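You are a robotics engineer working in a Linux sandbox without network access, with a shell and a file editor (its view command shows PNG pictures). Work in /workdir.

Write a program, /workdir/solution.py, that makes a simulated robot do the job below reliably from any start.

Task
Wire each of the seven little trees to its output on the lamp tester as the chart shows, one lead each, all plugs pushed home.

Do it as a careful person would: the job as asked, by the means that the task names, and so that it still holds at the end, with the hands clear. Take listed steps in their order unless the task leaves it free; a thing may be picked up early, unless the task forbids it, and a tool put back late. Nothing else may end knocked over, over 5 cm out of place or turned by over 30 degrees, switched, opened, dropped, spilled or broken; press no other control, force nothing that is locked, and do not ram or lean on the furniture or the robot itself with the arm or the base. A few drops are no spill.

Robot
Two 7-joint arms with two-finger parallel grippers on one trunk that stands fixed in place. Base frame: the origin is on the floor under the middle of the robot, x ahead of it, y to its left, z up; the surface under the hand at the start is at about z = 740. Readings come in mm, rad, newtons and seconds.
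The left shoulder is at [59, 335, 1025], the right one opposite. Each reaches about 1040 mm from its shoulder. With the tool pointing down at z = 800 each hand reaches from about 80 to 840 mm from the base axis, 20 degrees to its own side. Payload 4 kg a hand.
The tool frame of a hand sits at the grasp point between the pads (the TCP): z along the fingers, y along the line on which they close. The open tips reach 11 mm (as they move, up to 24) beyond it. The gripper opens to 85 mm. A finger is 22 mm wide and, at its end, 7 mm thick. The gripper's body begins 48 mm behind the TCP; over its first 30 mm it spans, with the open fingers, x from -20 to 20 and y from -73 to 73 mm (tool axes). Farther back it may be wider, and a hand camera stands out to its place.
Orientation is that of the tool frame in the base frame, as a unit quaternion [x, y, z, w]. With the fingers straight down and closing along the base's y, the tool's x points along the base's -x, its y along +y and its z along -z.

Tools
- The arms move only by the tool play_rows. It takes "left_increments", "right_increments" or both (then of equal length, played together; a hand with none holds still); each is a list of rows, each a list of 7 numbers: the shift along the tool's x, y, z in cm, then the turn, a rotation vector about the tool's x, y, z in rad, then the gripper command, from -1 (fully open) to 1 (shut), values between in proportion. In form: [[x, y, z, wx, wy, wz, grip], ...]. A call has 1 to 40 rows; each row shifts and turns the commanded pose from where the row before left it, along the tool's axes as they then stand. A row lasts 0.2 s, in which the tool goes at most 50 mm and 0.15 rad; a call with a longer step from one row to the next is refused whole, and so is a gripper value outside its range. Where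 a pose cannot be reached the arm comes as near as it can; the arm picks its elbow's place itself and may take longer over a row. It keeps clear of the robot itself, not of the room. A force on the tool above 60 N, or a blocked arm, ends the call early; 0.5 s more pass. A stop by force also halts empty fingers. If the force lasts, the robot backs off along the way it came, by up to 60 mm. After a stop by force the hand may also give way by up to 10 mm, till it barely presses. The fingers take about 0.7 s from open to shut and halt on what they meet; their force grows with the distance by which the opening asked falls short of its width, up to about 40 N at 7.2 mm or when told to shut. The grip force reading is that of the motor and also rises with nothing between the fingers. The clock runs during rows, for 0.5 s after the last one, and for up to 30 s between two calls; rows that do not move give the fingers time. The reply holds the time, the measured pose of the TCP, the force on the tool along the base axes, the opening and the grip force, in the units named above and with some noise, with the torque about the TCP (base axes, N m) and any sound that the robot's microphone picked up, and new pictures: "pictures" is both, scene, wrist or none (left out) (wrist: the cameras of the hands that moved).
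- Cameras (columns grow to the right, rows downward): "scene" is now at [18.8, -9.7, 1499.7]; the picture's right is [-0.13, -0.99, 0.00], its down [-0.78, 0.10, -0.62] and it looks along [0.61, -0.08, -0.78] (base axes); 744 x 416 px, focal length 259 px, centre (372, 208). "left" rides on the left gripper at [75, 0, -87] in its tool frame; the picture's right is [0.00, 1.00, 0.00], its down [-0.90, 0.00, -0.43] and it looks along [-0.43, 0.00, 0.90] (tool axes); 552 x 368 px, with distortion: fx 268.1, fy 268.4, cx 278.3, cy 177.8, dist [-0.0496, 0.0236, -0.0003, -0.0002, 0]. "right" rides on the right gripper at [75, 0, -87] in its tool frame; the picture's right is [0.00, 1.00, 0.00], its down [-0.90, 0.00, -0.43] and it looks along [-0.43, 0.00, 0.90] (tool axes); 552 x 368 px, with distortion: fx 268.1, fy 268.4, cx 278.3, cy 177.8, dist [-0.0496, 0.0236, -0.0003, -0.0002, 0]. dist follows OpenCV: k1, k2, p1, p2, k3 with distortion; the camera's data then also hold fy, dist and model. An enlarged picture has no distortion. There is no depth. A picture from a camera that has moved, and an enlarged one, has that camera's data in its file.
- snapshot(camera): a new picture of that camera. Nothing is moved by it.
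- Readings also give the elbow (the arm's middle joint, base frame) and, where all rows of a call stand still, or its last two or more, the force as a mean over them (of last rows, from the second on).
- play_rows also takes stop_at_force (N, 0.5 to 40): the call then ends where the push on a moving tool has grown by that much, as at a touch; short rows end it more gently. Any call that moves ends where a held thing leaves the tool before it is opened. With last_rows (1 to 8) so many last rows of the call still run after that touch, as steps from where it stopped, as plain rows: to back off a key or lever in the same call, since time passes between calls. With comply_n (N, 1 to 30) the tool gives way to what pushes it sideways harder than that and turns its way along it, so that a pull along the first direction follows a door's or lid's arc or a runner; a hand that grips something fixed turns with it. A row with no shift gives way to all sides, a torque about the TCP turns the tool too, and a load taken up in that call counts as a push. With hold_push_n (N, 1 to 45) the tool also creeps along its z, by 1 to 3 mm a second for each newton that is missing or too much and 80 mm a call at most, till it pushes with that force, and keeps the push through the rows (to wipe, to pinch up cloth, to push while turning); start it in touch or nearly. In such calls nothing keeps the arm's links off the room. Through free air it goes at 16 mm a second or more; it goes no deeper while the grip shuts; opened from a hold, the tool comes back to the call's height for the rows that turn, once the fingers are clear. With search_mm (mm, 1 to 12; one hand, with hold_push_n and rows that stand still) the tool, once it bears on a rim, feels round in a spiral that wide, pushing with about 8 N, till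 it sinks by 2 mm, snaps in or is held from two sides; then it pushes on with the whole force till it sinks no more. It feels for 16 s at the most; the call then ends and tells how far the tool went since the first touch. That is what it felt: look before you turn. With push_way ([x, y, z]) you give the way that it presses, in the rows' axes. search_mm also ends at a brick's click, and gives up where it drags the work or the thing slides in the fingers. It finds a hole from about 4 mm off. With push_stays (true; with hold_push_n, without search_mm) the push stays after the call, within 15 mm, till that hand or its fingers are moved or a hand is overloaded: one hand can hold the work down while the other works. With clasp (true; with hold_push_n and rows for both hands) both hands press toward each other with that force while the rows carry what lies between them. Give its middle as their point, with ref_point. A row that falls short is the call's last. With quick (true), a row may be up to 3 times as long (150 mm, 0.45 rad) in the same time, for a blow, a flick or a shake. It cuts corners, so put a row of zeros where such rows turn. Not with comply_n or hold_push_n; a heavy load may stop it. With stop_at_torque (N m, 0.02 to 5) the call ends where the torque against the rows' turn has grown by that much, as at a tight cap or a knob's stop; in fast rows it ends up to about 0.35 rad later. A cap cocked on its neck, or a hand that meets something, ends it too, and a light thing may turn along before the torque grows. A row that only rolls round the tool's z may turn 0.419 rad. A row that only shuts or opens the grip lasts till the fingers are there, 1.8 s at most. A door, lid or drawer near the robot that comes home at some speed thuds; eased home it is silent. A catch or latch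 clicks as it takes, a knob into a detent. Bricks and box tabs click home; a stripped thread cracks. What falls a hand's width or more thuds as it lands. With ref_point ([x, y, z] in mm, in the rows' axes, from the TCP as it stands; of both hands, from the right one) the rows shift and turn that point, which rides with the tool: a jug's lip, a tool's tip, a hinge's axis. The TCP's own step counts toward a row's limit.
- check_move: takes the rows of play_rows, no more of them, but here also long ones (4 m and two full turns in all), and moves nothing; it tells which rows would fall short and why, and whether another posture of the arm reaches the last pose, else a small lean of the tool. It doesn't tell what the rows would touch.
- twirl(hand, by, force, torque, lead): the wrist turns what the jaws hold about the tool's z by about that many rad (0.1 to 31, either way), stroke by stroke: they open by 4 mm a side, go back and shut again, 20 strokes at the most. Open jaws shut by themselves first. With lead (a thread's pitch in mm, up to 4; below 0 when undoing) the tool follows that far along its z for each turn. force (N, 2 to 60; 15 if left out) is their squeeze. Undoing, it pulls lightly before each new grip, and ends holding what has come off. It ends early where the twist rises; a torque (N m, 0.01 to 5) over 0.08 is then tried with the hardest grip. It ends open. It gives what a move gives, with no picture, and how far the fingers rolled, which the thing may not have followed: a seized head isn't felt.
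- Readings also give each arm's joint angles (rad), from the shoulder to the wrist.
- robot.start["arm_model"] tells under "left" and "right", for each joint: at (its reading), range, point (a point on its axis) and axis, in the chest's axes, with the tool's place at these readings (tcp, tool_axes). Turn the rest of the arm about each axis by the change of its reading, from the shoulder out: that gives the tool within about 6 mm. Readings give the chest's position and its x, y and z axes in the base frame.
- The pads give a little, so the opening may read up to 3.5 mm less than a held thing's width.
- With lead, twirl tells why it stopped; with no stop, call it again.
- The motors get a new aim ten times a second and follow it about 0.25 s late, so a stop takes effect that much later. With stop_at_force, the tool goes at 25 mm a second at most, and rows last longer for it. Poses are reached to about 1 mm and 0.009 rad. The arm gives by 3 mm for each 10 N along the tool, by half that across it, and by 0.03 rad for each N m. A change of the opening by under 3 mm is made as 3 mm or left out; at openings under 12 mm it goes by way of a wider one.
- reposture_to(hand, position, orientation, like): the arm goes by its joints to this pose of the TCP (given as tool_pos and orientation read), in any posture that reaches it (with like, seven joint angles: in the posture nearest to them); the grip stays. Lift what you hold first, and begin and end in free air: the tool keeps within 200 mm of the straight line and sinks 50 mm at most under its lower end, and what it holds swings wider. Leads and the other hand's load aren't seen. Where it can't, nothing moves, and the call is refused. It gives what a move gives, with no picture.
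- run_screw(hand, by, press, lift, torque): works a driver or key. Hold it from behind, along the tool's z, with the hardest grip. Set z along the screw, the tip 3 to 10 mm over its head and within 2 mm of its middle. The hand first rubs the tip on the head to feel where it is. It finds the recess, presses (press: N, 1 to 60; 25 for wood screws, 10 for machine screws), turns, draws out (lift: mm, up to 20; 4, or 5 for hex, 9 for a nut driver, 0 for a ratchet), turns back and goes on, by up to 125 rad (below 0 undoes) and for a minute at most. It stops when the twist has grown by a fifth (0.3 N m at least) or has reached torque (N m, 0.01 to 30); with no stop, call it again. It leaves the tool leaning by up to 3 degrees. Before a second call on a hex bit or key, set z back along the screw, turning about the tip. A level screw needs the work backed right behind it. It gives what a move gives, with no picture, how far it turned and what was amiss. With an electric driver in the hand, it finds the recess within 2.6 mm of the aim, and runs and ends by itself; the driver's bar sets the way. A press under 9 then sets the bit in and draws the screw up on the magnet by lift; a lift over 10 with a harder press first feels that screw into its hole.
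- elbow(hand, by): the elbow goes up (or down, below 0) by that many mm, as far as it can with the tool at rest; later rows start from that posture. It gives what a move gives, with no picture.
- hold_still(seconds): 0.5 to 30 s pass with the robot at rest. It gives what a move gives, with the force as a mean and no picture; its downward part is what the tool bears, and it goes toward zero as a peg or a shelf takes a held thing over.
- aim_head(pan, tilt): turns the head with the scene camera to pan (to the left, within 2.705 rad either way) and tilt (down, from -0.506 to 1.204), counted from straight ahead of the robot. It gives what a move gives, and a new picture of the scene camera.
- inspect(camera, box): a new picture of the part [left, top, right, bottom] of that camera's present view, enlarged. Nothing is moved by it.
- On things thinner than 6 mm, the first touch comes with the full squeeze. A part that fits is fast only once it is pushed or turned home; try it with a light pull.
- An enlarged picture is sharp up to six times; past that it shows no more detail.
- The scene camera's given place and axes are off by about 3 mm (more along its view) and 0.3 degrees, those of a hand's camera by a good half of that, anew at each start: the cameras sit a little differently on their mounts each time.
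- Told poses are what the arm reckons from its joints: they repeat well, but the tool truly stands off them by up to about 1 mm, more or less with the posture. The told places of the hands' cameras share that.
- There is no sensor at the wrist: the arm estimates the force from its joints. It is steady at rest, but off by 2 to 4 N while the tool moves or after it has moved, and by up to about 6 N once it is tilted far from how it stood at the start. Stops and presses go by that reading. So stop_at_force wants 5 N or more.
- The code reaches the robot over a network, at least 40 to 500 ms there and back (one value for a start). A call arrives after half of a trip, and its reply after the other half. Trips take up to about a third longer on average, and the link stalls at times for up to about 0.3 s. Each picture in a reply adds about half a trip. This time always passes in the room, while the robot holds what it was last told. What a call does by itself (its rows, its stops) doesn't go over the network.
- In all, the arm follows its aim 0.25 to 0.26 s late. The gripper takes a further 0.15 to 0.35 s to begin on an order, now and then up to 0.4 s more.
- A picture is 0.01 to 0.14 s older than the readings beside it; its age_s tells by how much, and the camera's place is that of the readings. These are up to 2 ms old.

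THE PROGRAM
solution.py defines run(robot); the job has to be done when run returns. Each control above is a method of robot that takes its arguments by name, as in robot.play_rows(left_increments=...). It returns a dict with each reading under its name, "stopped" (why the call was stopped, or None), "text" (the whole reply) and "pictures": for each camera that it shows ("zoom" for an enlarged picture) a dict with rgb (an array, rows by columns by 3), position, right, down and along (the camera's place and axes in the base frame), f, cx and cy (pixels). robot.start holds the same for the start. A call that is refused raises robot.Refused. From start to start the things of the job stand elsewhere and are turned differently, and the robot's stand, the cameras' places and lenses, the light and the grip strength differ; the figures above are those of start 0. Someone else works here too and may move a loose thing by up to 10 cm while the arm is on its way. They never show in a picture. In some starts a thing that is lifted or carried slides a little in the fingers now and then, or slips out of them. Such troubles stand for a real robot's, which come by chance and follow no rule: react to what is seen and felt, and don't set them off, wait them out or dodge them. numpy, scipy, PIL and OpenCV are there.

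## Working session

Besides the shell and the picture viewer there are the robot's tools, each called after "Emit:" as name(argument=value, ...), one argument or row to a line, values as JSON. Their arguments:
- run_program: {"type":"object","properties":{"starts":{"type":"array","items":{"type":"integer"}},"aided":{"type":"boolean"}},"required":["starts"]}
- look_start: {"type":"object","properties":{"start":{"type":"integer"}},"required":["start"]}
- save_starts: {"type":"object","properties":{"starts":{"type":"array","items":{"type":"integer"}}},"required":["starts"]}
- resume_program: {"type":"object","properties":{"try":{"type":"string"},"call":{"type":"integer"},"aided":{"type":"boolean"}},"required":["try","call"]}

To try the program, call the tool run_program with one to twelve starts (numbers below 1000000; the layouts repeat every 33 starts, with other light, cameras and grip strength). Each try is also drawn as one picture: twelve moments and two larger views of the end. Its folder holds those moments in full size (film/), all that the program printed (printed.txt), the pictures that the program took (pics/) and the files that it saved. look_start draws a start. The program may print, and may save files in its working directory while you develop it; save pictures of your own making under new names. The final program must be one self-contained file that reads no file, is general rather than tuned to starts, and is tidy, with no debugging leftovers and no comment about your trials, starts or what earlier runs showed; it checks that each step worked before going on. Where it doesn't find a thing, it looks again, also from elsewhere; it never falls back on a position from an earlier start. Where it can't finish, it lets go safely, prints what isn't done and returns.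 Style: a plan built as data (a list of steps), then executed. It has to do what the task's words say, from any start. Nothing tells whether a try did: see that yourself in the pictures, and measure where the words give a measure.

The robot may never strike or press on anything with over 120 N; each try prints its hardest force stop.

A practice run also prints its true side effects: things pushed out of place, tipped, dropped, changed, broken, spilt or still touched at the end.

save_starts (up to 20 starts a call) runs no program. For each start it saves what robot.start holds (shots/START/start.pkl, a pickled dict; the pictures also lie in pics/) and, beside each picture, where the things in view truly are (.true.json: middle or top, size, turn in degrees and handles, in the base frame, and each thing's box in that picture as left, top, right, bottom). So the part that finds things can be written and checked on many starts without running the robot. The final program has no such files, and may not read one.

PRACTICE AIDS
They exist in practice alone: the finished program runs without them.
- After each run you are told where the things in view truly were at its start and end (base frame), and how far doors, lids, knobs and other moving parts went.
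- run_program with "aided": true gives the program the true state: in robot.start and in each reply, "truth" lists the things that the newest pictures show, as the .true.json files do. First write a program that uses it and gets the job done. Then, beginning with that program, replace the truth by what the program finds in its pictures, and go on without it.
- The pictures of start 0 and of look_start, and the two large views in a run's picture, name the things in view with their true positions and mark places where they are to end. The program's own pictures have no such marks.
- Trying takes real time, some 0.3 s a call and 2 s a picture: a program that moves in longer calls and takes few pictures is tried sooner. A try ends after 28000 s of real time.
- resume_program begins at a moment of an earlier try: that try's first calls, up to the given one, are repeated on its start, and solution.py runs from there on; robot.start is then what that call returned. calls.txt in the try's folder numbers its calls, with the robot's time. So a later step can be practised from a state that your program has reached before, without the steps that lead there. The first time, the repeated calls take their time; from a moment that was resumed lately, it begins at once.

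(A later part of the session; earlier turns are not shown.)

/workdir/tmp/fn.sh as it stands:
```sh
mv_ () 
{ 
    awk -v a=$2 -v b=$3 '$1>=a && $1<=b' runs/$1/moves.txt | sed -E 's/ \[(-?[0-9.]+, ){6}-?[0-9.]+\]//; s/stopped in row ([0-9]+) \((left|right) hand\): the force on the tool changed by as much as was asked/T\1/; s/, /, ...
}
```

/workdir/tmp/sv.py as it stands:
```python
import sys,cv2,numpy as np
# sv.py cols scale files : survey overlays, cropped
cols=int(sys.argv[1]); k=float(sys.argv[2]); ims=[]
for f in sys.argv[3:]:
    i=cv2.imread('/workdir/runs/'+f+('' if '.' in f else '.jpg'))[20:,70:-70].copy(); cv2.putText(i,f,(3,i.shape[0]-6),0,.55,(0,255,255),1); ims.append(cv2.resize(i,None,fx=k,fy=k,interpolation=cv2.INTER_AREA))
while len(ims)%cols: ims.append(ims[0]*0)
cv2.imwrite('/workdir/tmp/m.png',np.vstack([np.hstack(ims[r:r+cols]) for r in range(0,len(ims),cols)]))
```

Emit:
run_program(
  starts=[173,99,332,1026,3304,237,9912,33014,675,99016,413,660019],
)

```text
start 173: the program ran to its end; ended at 1056 s after 371 calls; force stops 0; side effects: none; picture: runs/030_start173/film.png
truly, at the start (base frame, mm): test lead middle [475.0, 119.0, 743.0]; lead plug middle [490.0, 363.0, 747.0], turned 176.0 degrees; lead plug middle [461.0, -124.0, 747.0], turned -3.0 degrees; test lead middle [488.0, -86.0, 742.0]; lead plug middle [502.0, 158.0, 747.0], turned 176.0 degrees; lead plug middle [475.0, -330.0, 747.0], turned -3.0 degrees; test lead middle [532.0, 106.0, 743.0]; lead plug middle [531.0, 350.0, 747.0], turned 0.0 degrees; lead plug middle [530.0, -138.0, 747.0], turned 179.0 degrees; test lead middle [567.0, -100.0, 743.0]; lead plug middle [565.0, 144.0, 747.0], turned 1.0 degrees; lead plug middle [566.0, -344.0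, 747.0], turned 180.0 degrees; test lead middle [610.0, 118.0, 742.0]; lead plug middle [620.0, 362.0, 747.0], turned 177.0 degrees; lead plug middle [601.0, -126.0, 747.0], turned -2.0 degrees; test lead middle [675.0, -216.0, 742.0]
truly, at the end (base frame, mm): test lead middle [565.0, 179.0, 752.0]; lead plug middle [687.0, 84.0, 770.0], turned 89.0 degrees; lead plug middle [687.0, 231.0, 770.0], turned 92.0 degrees; test lead middle [561.0, -218.0, 752.0]; lead plug middle [687.0, -282.0, 770.0], turned -89.0 degrees; lead plug middle [687.0, -144.0, 770.0], turned -90.0 degrees; test lead middle [582.0, 15.0, 750.0]; lead plug middle [687.0, -106.0, 770.0], turned -89.0 degrees; lead plug middle [687.0, 169.0, 770.0], turned -93.0 degrees; test lead middle [569.0, -101.0, 751.0]; lead plug middle [687.0, -220.0, 770.0], turned -84.0 degrees; lead plug middle [687.0, 8.0, 770.0], turned -91.0 degrees; test lead middle [584.0, 194.0, 752.0]; lead plug middle [687.0, 46.0, 770.0], turned 84.0 degrees; lead plug middle [687.0, 355.0, 770.0], turned 92.0 degrees; test lead middle [582.0, -196.0, 752.0]
#371 All seven trees are wired.

start 99: the program ran to its end; ended at 852 s after 355 calls; force stops 0; side effects: none; picture: runs/030_start99/film.png
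truly, at the start (base frame, mm): test lead middle [465.0, 17.0, 743.0]; lead plug middle [457.0, 260.0, 747.0], turned -179.0 degrees; lead plug middle [475.0, -227.0, 747.0], turned 3.0 degrees; test lead middle [510.0, -167.0, 742.0]; lead plug middle [493.0, 77.0, 747.0], turned -176.0 degrees; lead plug middle [528.0, -410.0, 747.0], turned 5.0 degrees; test lead middle [525.0, -10.0, 743.0]; lead plug middle [512.0, 233.0, 747.0], turned 3.0 degrees; lead plug middle [535.0, -254.0, 747.0], turned -177.0 degrees; test lead middle [584.0, -106.0, 743.0]; lead plug middle [574.0, 138.0, 747.0], turned 2.0 degrees; lead plug middle [588.0, -350.0, 747.0], turned -179.0 degrees; test lead middle [566.0, 6.0, 742.0]; lead plug middle [561.0, 249.0, 747.0], turned -178.0 degrees; lead plug middle [552.0, -238.0, 747.0], turned -9.0 degrees; test lead middle [625.0, -162.0, 743.0]
truly, at the end (base frame, mm): test lead middle [570.0, -160.0, 752.0]; lead plug middle [687.0, -279.0, 770.0], turned 89.0 degrees; lead plug middle [687.0, -37.0, 770.0], turned 91.0 degrees; test lead middle [561.0, -266.0, 752.0]; lead plug middle [687.0, -341.0, 770.0], turned 88.0 degrees; lead plug middle [687.0, -189.0, 770.0], turned 93.0 degrees; test lead middle [586.0, 152.0, 751.0]; lead plug middle [687.0, 1.0, 770.0], turned -89.0 degrees; lead plug middle [687.0, 310.0, 770.0], turned -104.0 degrees; test lead middle [579.0, -254.0, 753.0]; lead plug middle [687.0, -403.0, 770.0], turned 87.0 degrees; lead plug middle [687.0, -113.0, 770.0], turned 96.0 degrees; test lead middle [583.0, -32.0, 750.0]; lead plug middle [687.0, -152.0, 770.0], turned -89.0 degrees; lead plug middle [687.0, 124.0, 770.0], turned -95.0 degrees; test lead middle [563.0, 116.0, 751.0]
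#355 All seven trees are wired.

start 332: the program ran to its end; ended at 852 s after 362 calls; force stops 0; side effects: none; picture: runs/030_start332/film.png
truly, at the start (base frame, mm): test lead middle [434.0, 160.0, 743.0]; lead plug middle [472.0, 400.0, 747.0], turned 168.0 degrees; lead plug middle [381.0, -77.0, 747.0], turned -10.0 degrees; test lead middle [406.0, -155.0, 743.0]; lead plug middle [402.0, 89.0, 747.0], turned -171.0 degrees; lead plug middle [410.0, -399.0, 747.0], turned 1.0 degrees; test lead middle [471.0, -66.0, 744.0]; lead plug middle [538.0, 166.0, 747.0], turned -9.0 degrees; lead plug middle [429.0, -302.0, 747.0], turned -178.0 degrees; test lead middle [467.0, -149.0, 744.0]; lead plug middle [461.0, 94.0, 747.0], turned -1.0 degrees; lead plug middle [487.0, -392.0, 747.0], turned -175.0 degrees; test lead middle [516.0, 93.0, 744.0]; lead plug middle [515.0, 337.0, 747.0], turned 178.0 degrees; lead plug middle [509.0, -151.0, 747.0], turned -4.0 degrees; test lead middle [463.0, -41.0, 743.0]
truly, at the end (base frame, mm): test lead middle [488.0, 80.0, 751.0]; lead plug middle [587.0, -78.0, 770.0], turned 84.0 degrees; lead plug middle [587.0, 242.0, 770.0], turned 91.0 degrees; test lead middle [461.0, -269.0, 752.0]; lead plug middle [587.0, -347.0, 770.0], turned 88.0 degrees; lead plug middle [587.0, -192.0, 770.0], turned 93.0 degrees; test lead middle [464.0, 96.0, 752.0]; lead plug middle [587.0, 36.0, 770.0], turned 90.0 degrees; lead plug middle [587.0, 180.0, 770.0], turned 91.0 degrees; test lead middle [480.0, -257.0, 753.0]; lead plug middle [587.0, -409.0, 770.0], turned 89.0 degrees; lead plug middle [587.0, -116.0, 770.0], turned 90.0 degrees; test lead middle [477.0, -30.0, 750.0]; lead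 plug middle [587.0, -154.0, 770.0], turned 88.0 degrees; lead plug middle [587.0, 118.0, 770.0], turned 91.0 degrees; test lead middle [472.0, -171.0, 751.0]
#362 All seven trees are wired.

start 1026: the program ran to its end; ended at 1081 s after 419 calls; force stops 0; side effects: none; picture: runs/030_start1026/film.png
truly, at the start (base frame, mm): test lead middle [423.0, 131.0, 743.0]; lead plug middle [415.0, 375.0, 747.0], turned -178.0 degrees; lead plug middle [434.0, -113.0, 747.0], turned 3.0 degrees; test lead middle [468.0, -165.0, 743.0]; lead plug middle [465.0, 77.0, 747.0], turned 176.0 degrees; lead plug middle [487.0, -408.0, 747.0], turned 2.0 degrees; test lead middle [440.0, 57.0, 743.0]; lead plug middle [458.0, 300.0, 747.0], turned -4.0 degrees; lead plug middle [418.0, -186.0, 747.0], turned 175.0 degrees; test lead middle [483.0, -84.0, 744.0]; lead plug middle [546.0, 152.0, 747.0], turned 166.0 degrees; lead plug middle [438.0, -322.0, 747.0], turned -1.0 degrees; test lead middle [510.0, 40.0, 742.0]; lead plug middle [531.0, 283.0, 747.0], turned 174.0 degrees; lead plug middle [488.0, -203.0, 747.0], turned -5.0 degrees; test lead middle [569.0, -60.0, 743.0]
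truly, at the end (base frame, mm): test lead middle [512.0, 162.0, 752.0]; lead plug middle [637.0, 85.0, 770.0], turned 90.0 degrees; lead plug middle [637.0, 229.0, 770.0], turned 91.0 degrees; test lead middle [530.0, -214.0, 751.0]; lead plug middle [637.0, -354.0, 770.0], turned -90.0 degrees; lead plug middle [637.0, -67.0, 770.0], turned -90.0 degrees; test lead middle [558.0, -158.0, 763.0]; lead plug middle [441.0, -332.0, 750.0], turned -31.0 degrees; lead plug middle [637.0, 9.0, 770.0], turned -92.0 degrees; test lead middle [513.0, -209.0, 752.0]; lead plug middle [637.0, -292.0, 770.0], turned 90.0 degrees; lead plug middle [637.0, -143.0, 770.0], turned -90.0 degrees; test lead middle [528.0, 19.0, 750.0]; lead plug middle [637.0, -105.0, 770.0], turned 83.0 degrees; lead plug middle [637.0, 166.0, 770.0], turned 91.0 degrees; test lead middle [536.0, 194.0, 752.0]
#285  1 short trough: no cord can be pinched
#287  1 short trough: no cord can be pinched
#289  1 short trough: no cord can be pinched

start 3304: the program ran to its end; ended at 1124 s after 433 calls; force stops 0; side effects: lamp lead a on the floor; lamp lead b on the floor; picture: runs/030_start3304/film.png
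truly, at the start (base frame, mm): test lead middle [323.0, -1.0, 743.0]; lead plug middle [324.0, 242.0, 747.0], turned -180.0 degrees; lead plug middle [300.0, -242.0, 747.0], turned -15.0 degrees; test lead middle [342.0, -148.0, 742.0]; lead plug middle [355.0, 95.0, 747.0], turned 176.0 degrees; lead plug middle [330.0, -392.0, 747.0], turned -2.0 degrees; test lead middle [381.0, 78.0, 743.0]; lead plug middle [373.0, 322.0, 747.0], turned 2.0 degrees; lead plug middle [386.0, -166.0, 747.0], turned -179.0 degrees; test lead middle [415.0, -145.0, 743.0]; lead plug middle [422.0, 99.0, 747.0], turned -1.0 degrees; lead plug middle [406.0, -388.0, 747.0], turned 178.0 degrees; test lead middle [440.0, 98.0, 742.0]; lead plug middle [439.0, 342.0, 747.0], turned -180.0 degrees; lead plug middle [444.0, -146.0, 747.0], turned 1.0 degrees; test lead middle [460.0, -66.0, 743.0]
truly, at the end (base frame, mm): test lead middle [395.0, -523.0, 743.0]; lead plug middle [577.0, -511.0, 747.0], turned 100.0 degrees; lead plug middle [446.0, -493.0, 747.0], turned 58.0 degrees; test lead middle [412.0, 172.0, 751.0]; lead plug middle [537.0, 86.0, 770.0], turned 89.0 degrees; lead plug middle [537.0, 247.0, 770.0], turned 92.0 degrees; test lead middle [439.0, 208.0, 751.0]; lead plug middle [537.0, 48.0, 770.0], turned -89.0 degrees; lead plug middle [537.0, 371.0, 770.0], turned 93.0 degrees; test lead middle [422.0, -116.0, 752.0]; lead plug middle [537.0, -240.0, 770.0], turned -89.0 degrees; lead plug middle [537.0, 10.0, 770.0], turned -90.0 degrees; test lead middle [430.0, 40.0, 750.0]; lead plug middle [537.0, -104.0, 770.0], turned 90.0 degrees; lead plug middle [537.0, 185.0, 770.0], turned 91.0 degrees; test lead middle [520.0, -721.0, 4.0]
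#280  5 tester: the right hand fell short of its aim
#296  5 tester: the right hand fell short of its aim
#312  5 tester: the right hand fell short of its aim

start 237: the program ran to its end; ended at 1030 s after 365 calls; force stops 0; side effects: none; picture: runs/030_start237/film.png
truly, at the start (base frame, mm): test lead middle [367.0, 56.0, 743.0]; lead plug middle [355.0, 300.0, 747.0], turned -178.0 degrees; lead plug middle [380.0, -187.0, 747.0], turned 3.0 degrees; test lead middle [404.0, -32.0, 742.0]; lead plug middle [391.0, 212.0, 747.0], turned -177.0 degrees; lead plug middle [418.0, -276.0, 747.0], turned 4.0 degrees; test lead middle [427.0, 112.0, 743.0]; lead plug middle [413.0, 355.0, 747.0], turned 4.0 degrees; lead plug middle [438.0, -132.0, 747.0], turned -178.0 degrees; test lead middle [478.0, -44.0, 743.0]; lead plug middle [473.0, 199.0, 747.0], turned -1.0 degrees; lead plug middle [484.0, -286.0, 747.0], turned -174.0 degrees; test lead middle [488.0, 61.0, 743.0]; lead plug middle [483.0, 305.0, 747.0], turned 1.0 degrees; lead plug middle [490.0, -183.0, 747.0], turned -176.0 degrees; test lead middle [502.0, -110.0, 743.0]
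truly, at the end (base frame, mm): test lead middle [462.0, -218.0, 751.0]; lead plug middle [587.0, -293.0, 770.0], turned 85.0 degrees; lead plug middle [587.0, -140.0, 770.0], turned 91.0 degrees; test lead middle [479.0, -210.0, 751.0]; lead plug middle [587.0, -355.0, 770.0], turned 88.0 degrees; lead plug middle [587.0, -64.0, 770.0], turned 93.0 degrees; test lead middle [471.0, -113.0, 750.0]; lead plug middle [587.0, -231.0, 770.0], turned 88.0 degrees; lead plug middle [587.0, 12.0, 770.0], turned 93.0 degrees; test lead middle [481.0, 47.0, 749.0]; lead plug middle [587.0, -102.0, 770.0], turned -89.0 degrees; lead plug middle [587.0, 180.0, 770.0], turned 96.0 degrees; test lead middle [491.0, 136.0, 751.0]; lead plug middle [587.0, -26.0, 770.0], turned -88.0 degrees; lead plug middle [587.0, 304.0, 770.0], turned -97.0 degrees; test lead middle [465.0, 160.0, 752.0]
#365 All seven trees are wired.

start 9912: the program ran to its end; ended at 1591 s after 611 calls; force stops 0; side effects: none; picture: runs/030_start9912/film.png
truly, at the start (base frame, mm): test lead middle [307.0, 73.0, 743.0]; lead plug middle [307.0, 317.0, 747.0], turned 180.0 degrees; lead plug middle [309.0, -171.0, 747.0], turned 1.0 degrees; test lead middle [386.0, -165.0, 743.0]; lead plug middle [353.0, 76.0, 747.0], turned -180.0 degrees; lead plug middle [418.0, -406.0, 747.0], turned 8.0 degrees; test lead middle [393.0, 22.0, 743.0]; lead plug middle [395.0, 266.0, 747.0], turned 0.0 degrees; lead plug middle [388.0, -222.0, 747.0], turned -174.0 degrees; test lead middle [370.0, -56.0, 743.0]; lead plug middle [364.0, 186.0, 747.0], turned 8.0 degrees; lead plug middle [381.0, -298.0, 747.0], turned -179.0 degrees; test lead middle [434.0, 128.0, 742.0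]; lead plug middle [436.0, 372.0, 747.0], turned 179.0 degrees; lead plug middle [431.0, -116.0, 747.0], turned -1.0 degrees; test lead middle [423.0, -73.0, 743.0]
truly, at the end (base frame, mm): test lead middle [379.0, 216.0, 751.0]; lead plug middle [537.0, 227.0, 770.0], turned 90.0 degrees; lead plug middle [422.0, 310.0, 749.0], turned -111.0 degrees; test lead middle [415.0, -78.0, 776.0]; lead plug middle [354.0, 24.0, 747.0], turned 156.0 degrees; lead plug middle [537.0, 10.0, 770.0], turned -89.0 degrees; test lead middle [433.0, 11.0, 750.0]; lead plug middle [537.0, -104.0, 770.0], turned -88.0 degrees; lead plug middle [537.0, 165.0, 770.0], turned 92.0 degrees; test lead middle [315.0, 544.0, 743.0]; lead plug middle [495.0, 599.0, 747.0], turned -119.0 degrees; lead plug middle [336.0, 377.0, 747.0], turned -135.0 degrees; test lead middle [437.0, 126.0, 751.0]; lead plug middle [537.0, -28.0, 770.0], turned 88.0 degrees; lead plug middle [537.0, 289.0, 770.0], turned 93.0 degrees; test lead middle [430.0, -196.0, 755.0]
#187  1 tester: the left hand fell short of its aim
#203  1 tester: the left hand fell short of its aim
#219  1 tester: the left hand fell short of its aim

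start 33014: the program ran to its end; ended at 1041 s after 408 calls; force stops 0; side effects: none; picture: runs/030_start33014/film.png
truly, at the start (base frame, mm): test lead middle [409.0, 20.0, 743.0]; lead plug middle [405.0, 264.0, 747.0], turned -179.0 degrees; lead plug middle [415.0, -224.0, 747.0], turned 2.0 degrees; test lead middle [456.0, -143.0, 742.0]; lead plug middle [462.0, 101.0, 747.0], turned 178.0 degrees; lead plug middle [453.0, -387.0, 747.0], turned 0.0 degrees; test lead middle [484.0, 54.0, 743.0]; lead plug middle [473.0, 298.0, 747.0], turned 3.0 degrees; lead plug middle [494.0, -190.0, 747.0], turned -178.0 degrees; test lead middle [544.0, -42.0, 743.0]; lead plug middle [572.0, 200.0, 747.0], turned -5.0 degrees; lead plug middle [514.0, -284.0, 747.0], turned 172.0 degrees; test lead middle [542.0, 155.0, 743.0]; lead plug middle [526.0, 399.0, 747.0], turned -177.0 degrees; lead plug middle [560.0, -88.0, 747.0], turned -3.0 degrees; test lead middle [584.0, -157.0, 743.0]
truly, at the end (base frame, mm): test lead middle [511.0, -219.0, 752.0]; lead plug middle [637.0, -295.0, 770.0], turned 88.0 degrees; lead plug middle [637.0, -144.0, 770.0], turned 92.0 degrees; test lead middle [529.0, -212.0, 751.0]; lead plug middle [637.0, -357.0, 770.0], turned 87.0 degrees; lead plug middle [637.0, -68.0, 770.0], turned -91.0 degrees; test lead middle [512.0, 173.0, 753.0]; lead plug middle [637.0, 84.0, 770.0], turned 89.0 degrees; lead plug middle [637.0, 237.0, 770.0], turned 93.0 degrees; test lead middle [535.0, 200.0, 753.0]; lead plug middle [637.0, 360.0, 770.0], turned 92.0 degrees; test lead middle [534.0, 45.0, 750.0]; lead plug middle [637.0, -106.0, 770.0], turned 89.0 degrees; lead plug middle [548.0, 66.0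, 747.0], turned 47.0 degrees; test lead middle [521.0, -113.0, 751.0]; lead plug middle [637.0, -234.0, 770.0], turned 88.0 degrees
#66  4 long trough: the fingers did not close on one cord
#84  4 long trough: no cord can be pinched
#86  4 long trough: no cord can be pinched

start 675: the program ran to its end; ended at 1021 s after 377 calls; force stops 0; side effects: none; picture: runs/030_start675/film.png
truly, at the start (base frame, mm): test lead middle [424.0, 148.0, 743.0]; lead plug middle [436.0, 392.0, 747.0], turned 177.0 degrees; lead plug middle [414.0, -96.0, 747.0], turned -2.0 degrees; test lead middle [433.0, -100.0, 742.0]; lead plug middle [443.0, 144.0, 747.0], turned 177.0 degrees; lead plug middle [425.0, -344.0, 747.0], turned -1.0 degrees; test lead middle [477.0, -11.0, 743.0]; lead plug middle [474.0, 233.0, 747.0], turned 1.0 degrees; lead plug middle [480.0, -255.0, 747.0], turned -179.0 degrees; test lead middle [551.0, 19.0, 743.0]; lead plug middle [561.0, 262.0, 747.0], turned -2.0 degrees; lead plug middle [539.0, -225.0, 747.0], turned 177.0 degrees; test lead middle [498.0, 58.0, 743.0]; lead plug middle [526.0, 300.0, 747.0], turned 174.0 degrees; lead plug middle [440.0, -177.0, 747.0], turned -25.0 degrees; test lead middle [578.0, -70.0, 743.0]
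truly, at the end (base frame, mm): test lead middle [522.0, 191.0, 752.0]; lead plug middle [637.0, 79.0, 770.0], turned 89.0 degrees; lead plug middle [637.0, 237.0, 770.0], turned 90.0 degrees; test lead middle [512.0, -241.0, 752.0]; lead plug middle [637.0, -310.0, 770.0], turned 90.0 degrees; lead plug middle [637.0, -149.0, 770.0], turned 91.0 degrees; test lead middle [522.0, -118.0, 751.0]; lead plug middle [637.0, -247.0, 770.0], turned 88.0 degrees; lead plug middle [637.0, 3.0, 770.0], turned 92.0 degrees; test lead middle [545.0, 124.0, 752.0]; lead plug middle [637.0, -35.0, 770.0], turned -88.0 degrees; lead plug middle [637.0, 299.0, 770.0], turned -94.0 degrees; test lead middle [529.0, 33.0, 750.0]; lead plug middle [637.0, -111.0, 770.0], turned 89.0 degrees; lead plug middle [637.0, 175.0, 770.0], turned 91.0 degrees; test lead middle [530.0, -225.0, 753.0]
#277  5 tester: the pin did not find socket 5 tester
#377 All seven trees are wired.

start 99016: the program ran to its end; ended at 935 s after 360 calls; force stops 0; side effects: none; picture: runs/030_start99016/film.png
truly, at the start (base frame, mm): test lead middle [405.0, 18.0, 743.0]; lead plug middle [400.0, 262.0, 747.0], turned -179.0 degrees; lead plug middle [412.0, -226.0, 747.0], turned 2.0 degrees; test lead middle [450.0, -174.0, 742.0]; lead plug middle [450.0, 70.0, 747.0], turned 180.0 degrees; lead plug middle [452.0, -418.0, 747.0], turned 1.0 degrees; test lead middle [475.0, 92.0, 743.0]; lead plug middle [465.0, 336.0, 747.0], turned 3.0 degrees; lead plug middle [484.0, -151.0, 747.0], turned -178.0 degrees; test lead middle [524.0, -99.0, 743.0]; lead plug middle [527.0, 145.0, 747.0], turned 0.0 degrees; lead plug middle [519.0, -343.0, 747.0], turned 178.0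 degrees; test lead middle [542.0, 45.0, 742.0]; lead plug middle [551.0, 289.0, 747.0], turned 177.0 degrees; lead plug middle [534.0, -199.0, 747.0], turned -1.0 degrees; test lead middle [564.0, -183.0, 743.0]
truly, at the end (base frame, mm): test lead middle [513.0, -260.0, 752.0]; lead plug middle [637.0, -347.0, 770.0], turned 90.0 degrees; lead plug middle [637.0, -192.0, 770.0], turned 91.0 degrees; test lead middle [530.0, -265.0, 751.0]; lead plug middle [637.0, -409.0, 770.0], turned 86.0 degrees; lead plug middle [637.0, -116.0, 770.0], turned -91.0 degrees; test lead middle [527.0, -19.0, 749.0]; lead plug middle [637.0, -154.0, 770.0], turned -89.0 degrees; lead plug middle [637.0, 116.0, 770.0], turned -97.0 degrees; test lead middle [521.0, -162.0, 751.0]; lead plug middle [637.0, -285.0, 770.0], turned 87.0 degrees; lead plug middle [637.0, -40.0, 770.0], turned -92.0 degrees; test lead middle [537.0, 76.0, 751.0]; lead plug middle [637.0, -78.0, 770.0], turned 88.0 degrees; lead plug middle [637.0, 240.0, 770.0], turned 91.0 degrees; test lead middle [513.0, 111.0, 751.0]
#360 All seven trees are wired.

start 413: the program ran to its end; ended at 972 s after 352 calls; force stops 0; side effects: none; picture: runs/030_start413/film.png
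truly, at the start (base frame, mm): test lead middle [476.0, 165.0, 743.0]; lead plug middle [500.0, 408.0, 747.0], turned 174.0 degrees; lead plug middle [454.0, -78.0, 747.0], turned -5.0 degrees; test lead middle [491.0, -20.0, 742.0]; lead plug middle [508.0, 223.0, 747.0], turned 176.0 degrees; lead plug middle [478.0, -261.0, 747.0], turned 7.0 degrees; test lead middle [498.0, 56.0, 744.0]; lead plug middle [502.0, 299.0, 747.0], turned 178.0 degrees; lead plug middle [548.0, -177.0, 747.0], turned 26.0 degrees; test lead middle [577.0, -145.0, 743.0]; lead plug middle [577.0, 99.0, 747.0], turned 0.0 degrees; lead plug middle [575.0, -389.0, 747.0], turned 179.0 degrees; test lead middle [606.0, 137.0, 742.0]; lead plug middle [616.0, 380.0, 747.0], turned 177.0 degrees; lead plug middle [598.0, -107.0, 747.0], turned -1.0 degrees; test lead middle [627.0, -45.0, 743.0]
truly, at the end (base frame, mm): test lead middle [570.0, 194.0, 752.0]; lead plug middle [687.0, 90.0, 770.0], turned 89.0 degrees; lead plug middle [687.0, 236.0, 770.0], turned 91.0 degrees; test lead middle [561.0, -217.0, 752.0]; lead plug middle [687.0, -282.0, 770.0], turned 84.0 degrees; lead plug middle [687.0, -138.0, 770.0], turned -93.0 degrees; test lead middle [571.0, -104.0, 752.0]; lead plug middle [687.0, -220.0, 770.0], turned -90.0 degrees; lead plug middle [687.0, 14.0, 770.0], turned -90.0 degrees; test lead middle [579.0, 39.0, 749.0]; lead plug middle [687.0, -100.0, 770.0], turned -90.0 degrees; lead plug middle [687.0, 174.0, 770.0], turned -93.0 degrees; test lead middle [583.0, 204.0, 752.0]; lead plug middle [687.0, 52.0, 770.0], turned -54.0 degrees; lead plug middle [687.0, 360.0, 770.0], turned 92.0 degrees; test lead middle [578.0, -202.0, 752.0]
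#352 All seven trees are wired.

start 660019: the program ran to its end; ended at 1122 s after 469 calls; force stops 0; side effects: none; picture: runs/030_start660019/film.png
truly, at the start (base frame, mm): test lead middle [523.0, -99.0, 743.0]; lead plug middle [503.0, 144.0, 747.0], turned -176.0 degrees; lead plug middle [544.0, -342.0, 747.0], turned 5.0 degrees; test lead middle [509.0, -240.0, 742.0]; lead plug middle [502.0, 4.0, 747.0], turned -179.0 degrees; lead plug middle [519.0, -483.0, 747.0], turned 3.0 degrees; test lead middle [579.0, -107.0, 743.0]; lead plug middle [563.0, 136.0, 747.0], turned 4.0 degrees; lead plug middle [592.0, -351.0, 747.0], turned -177.0 degrees; test lead middle [557.0, -207.0, 743.0]; lead plug middle [551.0, 37.0, 747.0], turned 2.0 degrees; lead plug middle [561.0, -451.0, 747.0], turned -179.0 degrees; test lead middle [590.0, 42.0, 742.0]; lead plug middle [585.0, 286.0, 747.0], turned -179.0 degrees; lead plug middle [597.0, -202.0, 747.0], turned 2.0 degrees; test lead middle [640.0, -189.0, 743.0]
truly, at the end (base frame, mm): test lead middle [564.0, 56.0, 751.0]; lead plug middle [687.0, -15.0, 770.0], turned -89.0 degrees; lead plug middle [687.0, 143.0, 770.0], turned -94.0 degrees; test lead middle [578.0, -294.0, 760.0]; lead plug middle [687.0, -446.0, 770.0], turned 88.0 degrees; lead plug middle [687.0, -167.0, 770.0], turned -91.0 degrees; test lead middle [553.0, -179.0, 759.0]; lead plug middle [549.0, -165.0, 748.0], turned -177.0 degrees; lead plug middle [687.0, -91.0, 770.0], turned -96.0 degrees; test lead middle [611.0, -78.0, 753.0]; lead plug middle [687.0, -205.0, 770.0], turned -97.0 degrees; test lead middle [592.0, 41.0, 752.0]; lead plug middle [687.0, -129.0, 770.0], turned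 -90.0 degrees; test lead middle [575.0, -174.0, 754.0]; lead plug middle [583.0, 11.0, 747.0], turned 6.0 degrees; lead plug middle [533.0, -226.0, 747.0], turned -42.0 degrees
#228  3 tester: the plug is not where it was
#297  1 short trough: the cord is not where it was
#332  1 short trough: the cord is caught or has slipped
```

```bash
cd /workdir/tmp; python sum.py 030 | sed -E 's/(!!#[0-9]+ no cord can be pinched ){2,}/NOCORD* /g; s/ St.*Ss-?[0-9]+ \|/ |/' | cut -c1-900
```

```text
030_start1026 1080s | #44 o6 hov(-3,4) L(2,21,-0.2) | #89 o4 L(21,-28,-0.3) | #134 o2 L(44,-31,-0.5) | #179 o1 P(5,3) L(76,14,-0.5) | #224 o3 L(123,-17,0.4) NOGRASP pull#248 pinch#253 pull#261 pinch#266 pull#273 pinch#278 NOCORD* | #295 o5 L(32,28,0.5) | #340 o7(c80) !!#351 the lead is caught or has slipped St-3 St-11 | #373 o7 reposture#395 L(39,44,0.4) X 

030_start173 1055s St-8 Sl-3 Sl-10 Ss-8 shift#38 hov(3,-11) | #53 o6 hov(-3,-5) L(5,5,-0.2) | #99 o4(c10) L(34,-65,-0.4) sure23 | #144 o2 P(9,-2) L(38,-13,-0.5) | #190 o1 L(27,-31,-0.4) | #235 o3 L(21,74,0.5) sure12 | #280 o5 L(23,110,0.6) | #326 o7 L(57,-50,0.3) !!#371 All seven trees are wired. 

030_start237 1029s | #50 o6(c40) touch4 L(25,-68,-0.4) sure22 c140 touch3 | #95 o4 L(40,-55,-0.4) sure15 | #140 o2 P(6,3) L(59,6,-0.4) | #185 o1 L(18,-64,-0.2) | #230 o3 L(76,-11,0.4) | #275 o5 L(85,-16,0.4) | #320 o7 L(71,-3,0.4) !!#365 All seven trees are wired. 

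030_start33014 1040s | #37 o6 pull#61 pinch#66 !!#66 the fingers did not close on one cord L(91,19,0.1) sure0 c70 pull#71 pinch#76 NOCORD* pull#88 pinch#93 !!#93 the fingers did not close on one cord pull#98 pinch#103 !!#103 the fingers did not close on one cord NOGRASP pull#108 !!#109 the cord is not where it was NOGRASP pull#113 !!#114 the cord is not where it was | #118 o4(c20) L(30,-48,-0.6) NOGRASP shift#142 | #179 o2 L(33,-17,-0.4) | #224 o1 reposture#246 L(31,-35,-0.4) | #270 o3 L(27,43,0.4) sure24 c50 | #315 o5 PF(-2,-3) prF#334 press2#335 L(16,8,0.4) sure7 | #362 o7 reposture#384 L(21,-54,0.3) X 

030_start3304 1075s | #44 o6 L(63,11,-0.4) c25 | #91 o4 L(92,8,-0.5) c20 | #136 o2 L(64,0,-0.4) | #181 o1 touch4 L(23,-35,-0.4) | #226 o3 L(28,-15,0.2) | #271 o5 !!#280 the right hand fell short of its aim | #287 o5 !!#296 the right hand fell short of its aim | #303 o5 !!#312 the right hand fell short of its aim | #319 o5 !!#328 the right hand fell short of its aim | #335 o5 !!#344 the right hand fell short of its aim | #351 o5 !!#360 the right hand fell short of its aim | #367 o5 !!#376 the right hand fell short of its aim !!#383 there is no free spot on the table !!#385 there is no free spot on the table !!#387 there is no free spot on the table !!#389 there is no free spot on the table !!#391 there is no free spot on the table !!#393 there is no free spot on the table !!#395 there is no free spot on the table !!#397 there is no free spot on the table !!#399 there is no free spot on th

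030_start332 852s | #44 o6 hov(-2,-9) P(11,-1) L(18,12,-0.3) c40 touch4 | #89 o4 P(10,-1) L(19,-13,-0.4) | #134 o2 P(11,-1) L(30,-62,-0.3) P(9,-0) | #179 o1 P(11,-1) L(14,-99,-0.3) | #224 o3 hov(5,-6) L(33,66,0.4) sure19 c30 P(-1,-0) | #271 o5 L(2,0,0.5) | #317 o7 L(27,24,0.7) P(-0,-0) !!#362 All seven trees are wired. 

030_start413 971s | #29 o6 hov(-4,10) L(42,19,-0.3) sure20 c25 | #76 o4 L(14,14,-0.2) sure15 | #122 o2 P(8,3) L(64,8,-0.5) | #167 o1 L(27,-15,-0.4) | #212 o3 P(4,3) L(20,20,0.5) P(-1,0) | #258 o5 touch-1 L(42,55,0.5) | #303 o7 PF(-5,-2) reposture#328 L(32,-28,0.4) touch-1 !!#352 All seven trees are wired. 

030_start660019 1122s | #44 o6 L(55,-106,0.4) | #90 o4 L(63,23,-0.3) sure20 c25 | #137 o2 L(16,14,-0.2) | #182 o1 L(32,-36,-0.4) | #227 o3 !!#228 the plug is not where it was | #232 o3 L(129,-10,0.4) sure21 NOGRASP pull#256 pinch#261 NOGRASP pull#269 pinch#274 NOGRASP pull#282 pinch#287 sure6 NOGRASP pull#295 !!#297 the cord is not where it was sure15 NOGRASP pull#301 pinch#306 sure24 NOGRASP pull#314 pinch#319 pull#326 pinch#331 !!#332 the cord is caught or has slipped pull#339 pinch#344 !!#344 the fingers did not close on one cord | #349 o5 reposture#371 L(18,43,0.6) | #395 o7(c50) !!#396 the plug is not where it was !!#400 no cord can be pinched pull#402 !!#403 the cord is not where it was pull#407 !!#409 the cord is not where it was pull#413 !!#415 the cord is not where it was | #419 o7 !!#420 the plug is not where it was | #424 o7(c80) !!#425 the plug is not where it was pull#429 !!

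030_start675 1020s | #36 o6 hov(6,-3) L(7,15,-0.2) | #81 o4 P(-1,-1) L(14,-76,-0.3) P(-1,0) | #126 o2 P(-0,-0) L(19,13,-0.3) P(-1,-0) | #171 o1 L(43,15,-0.3) P(-1,-0) | #216 o3 P(-2,0) L(52,-25,0.3) P(-2,1) | #261 o5 PF(-7,3) !!#277 the pin did not find socket 5 of the tester | #284 o5 PF(-3,-3) prF#303 press2#304 L(10,25,0.5) P(-2,0) | #332 o7 P(-2,2) L(22,-19,0.4) P(-2,0) !!#377 All seven trees are wired. 

030_start99 851s | #36 o6 hov(2,5) L(36,14,-0.4) | #81 o4 P(5,-2) L(12,-33,-0.4) | #127 o2 L(16,-24,-0.4) | #172 o1 L(20,-13,-0.3) | #217 o3 P(10,3) L(22,23,0.4) | #263 o5 hov(1,6) reposture#285 L(25,40,0.4) | #309 o7 reposture#331 L(3,2,0.5) !!#355 All seven trees are wired. 

030_start99016 934s | #43 o6 hov(9,0) L(32,15,-0.2) | #88 o4 L(16,-1,-0.3) | #133 o2(c10) L(62,-1,-0.4) | #179 o1 L(20,-11,-0.3) | #224 o3 L(50,-11,0.4) | #269 o5 L(85,-16,0.4) | #314 o7 reposture#336 L(26,59,0.9) !!#360 All seven trees are wired. 

030_start9912 1568s | #43 o6 hov(5,-0) L(36,-16,-0.5) sure20 c140 touch3 | #88 o4 P(9,-1) L(25,-70,-0.4) | #133 o2 P(9,-0) L(53,2,-0.4) | #178 o1 !!#187 the left hand fell short of its aim | #194 o1 !!#203 the left hand fell short of its aim | #210 o1(c10) !!#219 the left hand fell short of its aim | #226 o1 !!#235 the left hand fell short of its aim | #242 o1(c75) !!#254 the left hand fell short of its aim | #261 o1 !!#270 the left hand fell short of its aim | #277 o1(c90) !!#285 the left hand fell short of its aim | #292 o1 !!#301 the left hand fell short of its aim | #308 o3 !!#317 the left hand fell short of its aim shift#324 | #339 o3 !!#348 the left hand fell short of its aim | #355 o3(c50) !!#364 the left hand fell short of its aim | #371 o3 !!#380 the left hand fell short of its aim reposture#385 | #388 o3 !!#397 the left hand fell short of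 its aim reposture#402 | #405 o3 | #429 
```

```bash
cd /workdir; source tmp/fn.sh; grep -E "^#(271|287) .*first" runs/030_start3304/log.txt | cut -c1-200; awk '$1>=277 && $1<=284' runs/030_start3304/moves.txt | cut -c1-420; grep -E "^#(178|194) .*first" runs/030_start9912/log.txt | cut -c1-200; awk '$1>=184 && $1<=188' runs/030_start9912/moves.txt | cut -c1-420
```

```text
#271 704s first socket 5 of the tester right [ 451.7 -309.3  747. ] -1.61 -10.0 0 0.0 to [ 390.11 -465.    765.  ] -1.78
#287 758s first socket 5 of the tester right [ 458.   -516.55  747.  ] 0.02 -10.0 0 0.0 to [ 390.11 -465.    765.  ] -1.78
277 718.5 r 6 [447.5, -300.7, 817.6] [-1.7, -1.0, -0.8] 13.6 [-0.4, 0.6, -0.6, 2.0, 0.6, 0.7, 0.9] 
278 737.5 r 33 [509.6, -299.6, 1269.9] [-1.2, -2.0, -1.3] 13.6 [-0.5, 0.4, -1.2, 0.8, 0.6, 1.9, 2.7] 
279 741.7 r 19 [448.8, -503.4, 1267.6] [-2.1, -0.5, 0.0] 13.6 [-1.1, 0.6, -1.6, 0.8, 0.7, 2.0, 3.1]  right hand out of reach, approached as far as the arm can: row 16 (row 16: joint 6, 7 at its end (1 is at the shoulder); short by 8.0 mm and 0.017 rad)
280 742.9 r 4 [447.1, -507.5, 1267.8] [-1.7, 0.3, -0.2] 13.6 [-1.1, 0.6, -1.6, 0.8, 0.7, 2.0, 3.1]  right hand out of reach, approached as far as the arm can: row 1 (row 1: joint 6, 7 at its end (1 is at the shoulder); short by 6.0 mm and 0.0 rad)
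281 748.7 r 25 [445.0, -506.8, 789.4] [-0.9, -1.3, 0.5] 13.6 [-1.1, 1.1, -1.2, 1.9, 1.2, 1.1, 2.6] 
282 750.7 r 5 [446.5, -508.4, 765.4] [-1.8, -2.1, -0.4] 13.6 [-1.1, 1.1, -1.2, 1.9, 1.2, 1.1, 2.5] 
283 752.3 r 2 [446.4, -508.4, 765.4] [-1.8, -2.1, -0.7] 21.1 [-1.1, 1.1, -1.2, 1.9, 1.2, 1.1, 2.5] 
284 754.5 r 7 [407.1, -507.4, 949.9] [-0.6, -0.8, -1.5] 21.1 [-1.3, 0.8, -1.5, 1.8, 0.9, 1.4, 2.7] 
#178 435s first socket 1 of the tester left [359.95 186.55 747.  ] 1.62 -10.0 0 0.0 to [383.28 480.   765.  ] 1.78
#194 488s first socket 1 of the tester left [442.25 520.8  747.  ] -0.15 -10.0 0 0.0 to [383.28 480.   765.  ] 1.78
184 448.1 l 6 [365.2, 177.5, 817.8] [0.3, 0.4, 1.0] 13.5 [-0.1, 0.6, -0.7, 2.1, 0.7, 0.6, 0.4] 
185 467.0 l 33 [429.4, 178.1, 1270.5] [1.1, -2.2, -0.9] 13.5 [-0.3, 0.4, -1.4, 0.9, 0.6, 2.0, 2.3] 
186 472.6 l 28 [436.3, 510.8, 1266.8] [2.4, -0.7, 0.4] 13.5 [-1.1, 0.6, -1.7, 0.9, 0.7, 2.1, 3.1]  left hand out of reach, approached as far as the arm can: row 25 (row 25: joint 6, 7 at its end (1 is at the shoulder); short by 15.0 mm and 0.0 rad)
187 473.5 l 5 [436.4, 514.4, 1266.1] [1.1, -2.1, -0.9] 13.5 [-1.2, 0.6, -1.7, 0.9, 0.7, 2.1, 3.1]  left hand out of reach, approached as far as the arm can: row 1 (row 1: joint 6, 7 at its end (1 is at the shoulder); short by 6.0 mm and 0.0 rad)
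188 479.1 l 25 [439.4, 513.8, 789.6] [-0.5, -0.4, -1.2] 13.5 [-1.2, 1.1, -1.3, 1.9, 1.2, 1.2, 2.6] 
```

```bash
cd /workdir/tmp; ls ../runs/030_start1026/sv2*.jpg ../runs/030_start660019/sv2*.jpg ../runs/030_start33014/sv0*.jpg | xargs -n1 basename | tr '\n' ' '; python sv.py 2 0.72 030_start1026/sv224 030_start1026/sv248 030_start1026/sv261 030_start1026/sv285 030_start660019/sv227 030_start660019/sv232 030_start660019/sv256 030_start660019/sv269 030_start33014/sv037 030_start33014/sv061
```

```text
sv203.jpg sv224.jpg sv248.jpg sv261.jpg sv273.jpg sv285.jpg sv287.jpg sv289.jpg sv291.jpg sv293.jpg sv295.jpg sv008.jpg sv016.jpg sv023.jpg sv030.jpg sv037.jpg sv061.jpg sv071.jpg sv084.jpg sv086.jpg sv088.jpg sv098.jpg sv206.jpg sv227.jpg sv232.jpg sv256.jpg sv269.jpg sv282.jpg sv295.jpg 
```

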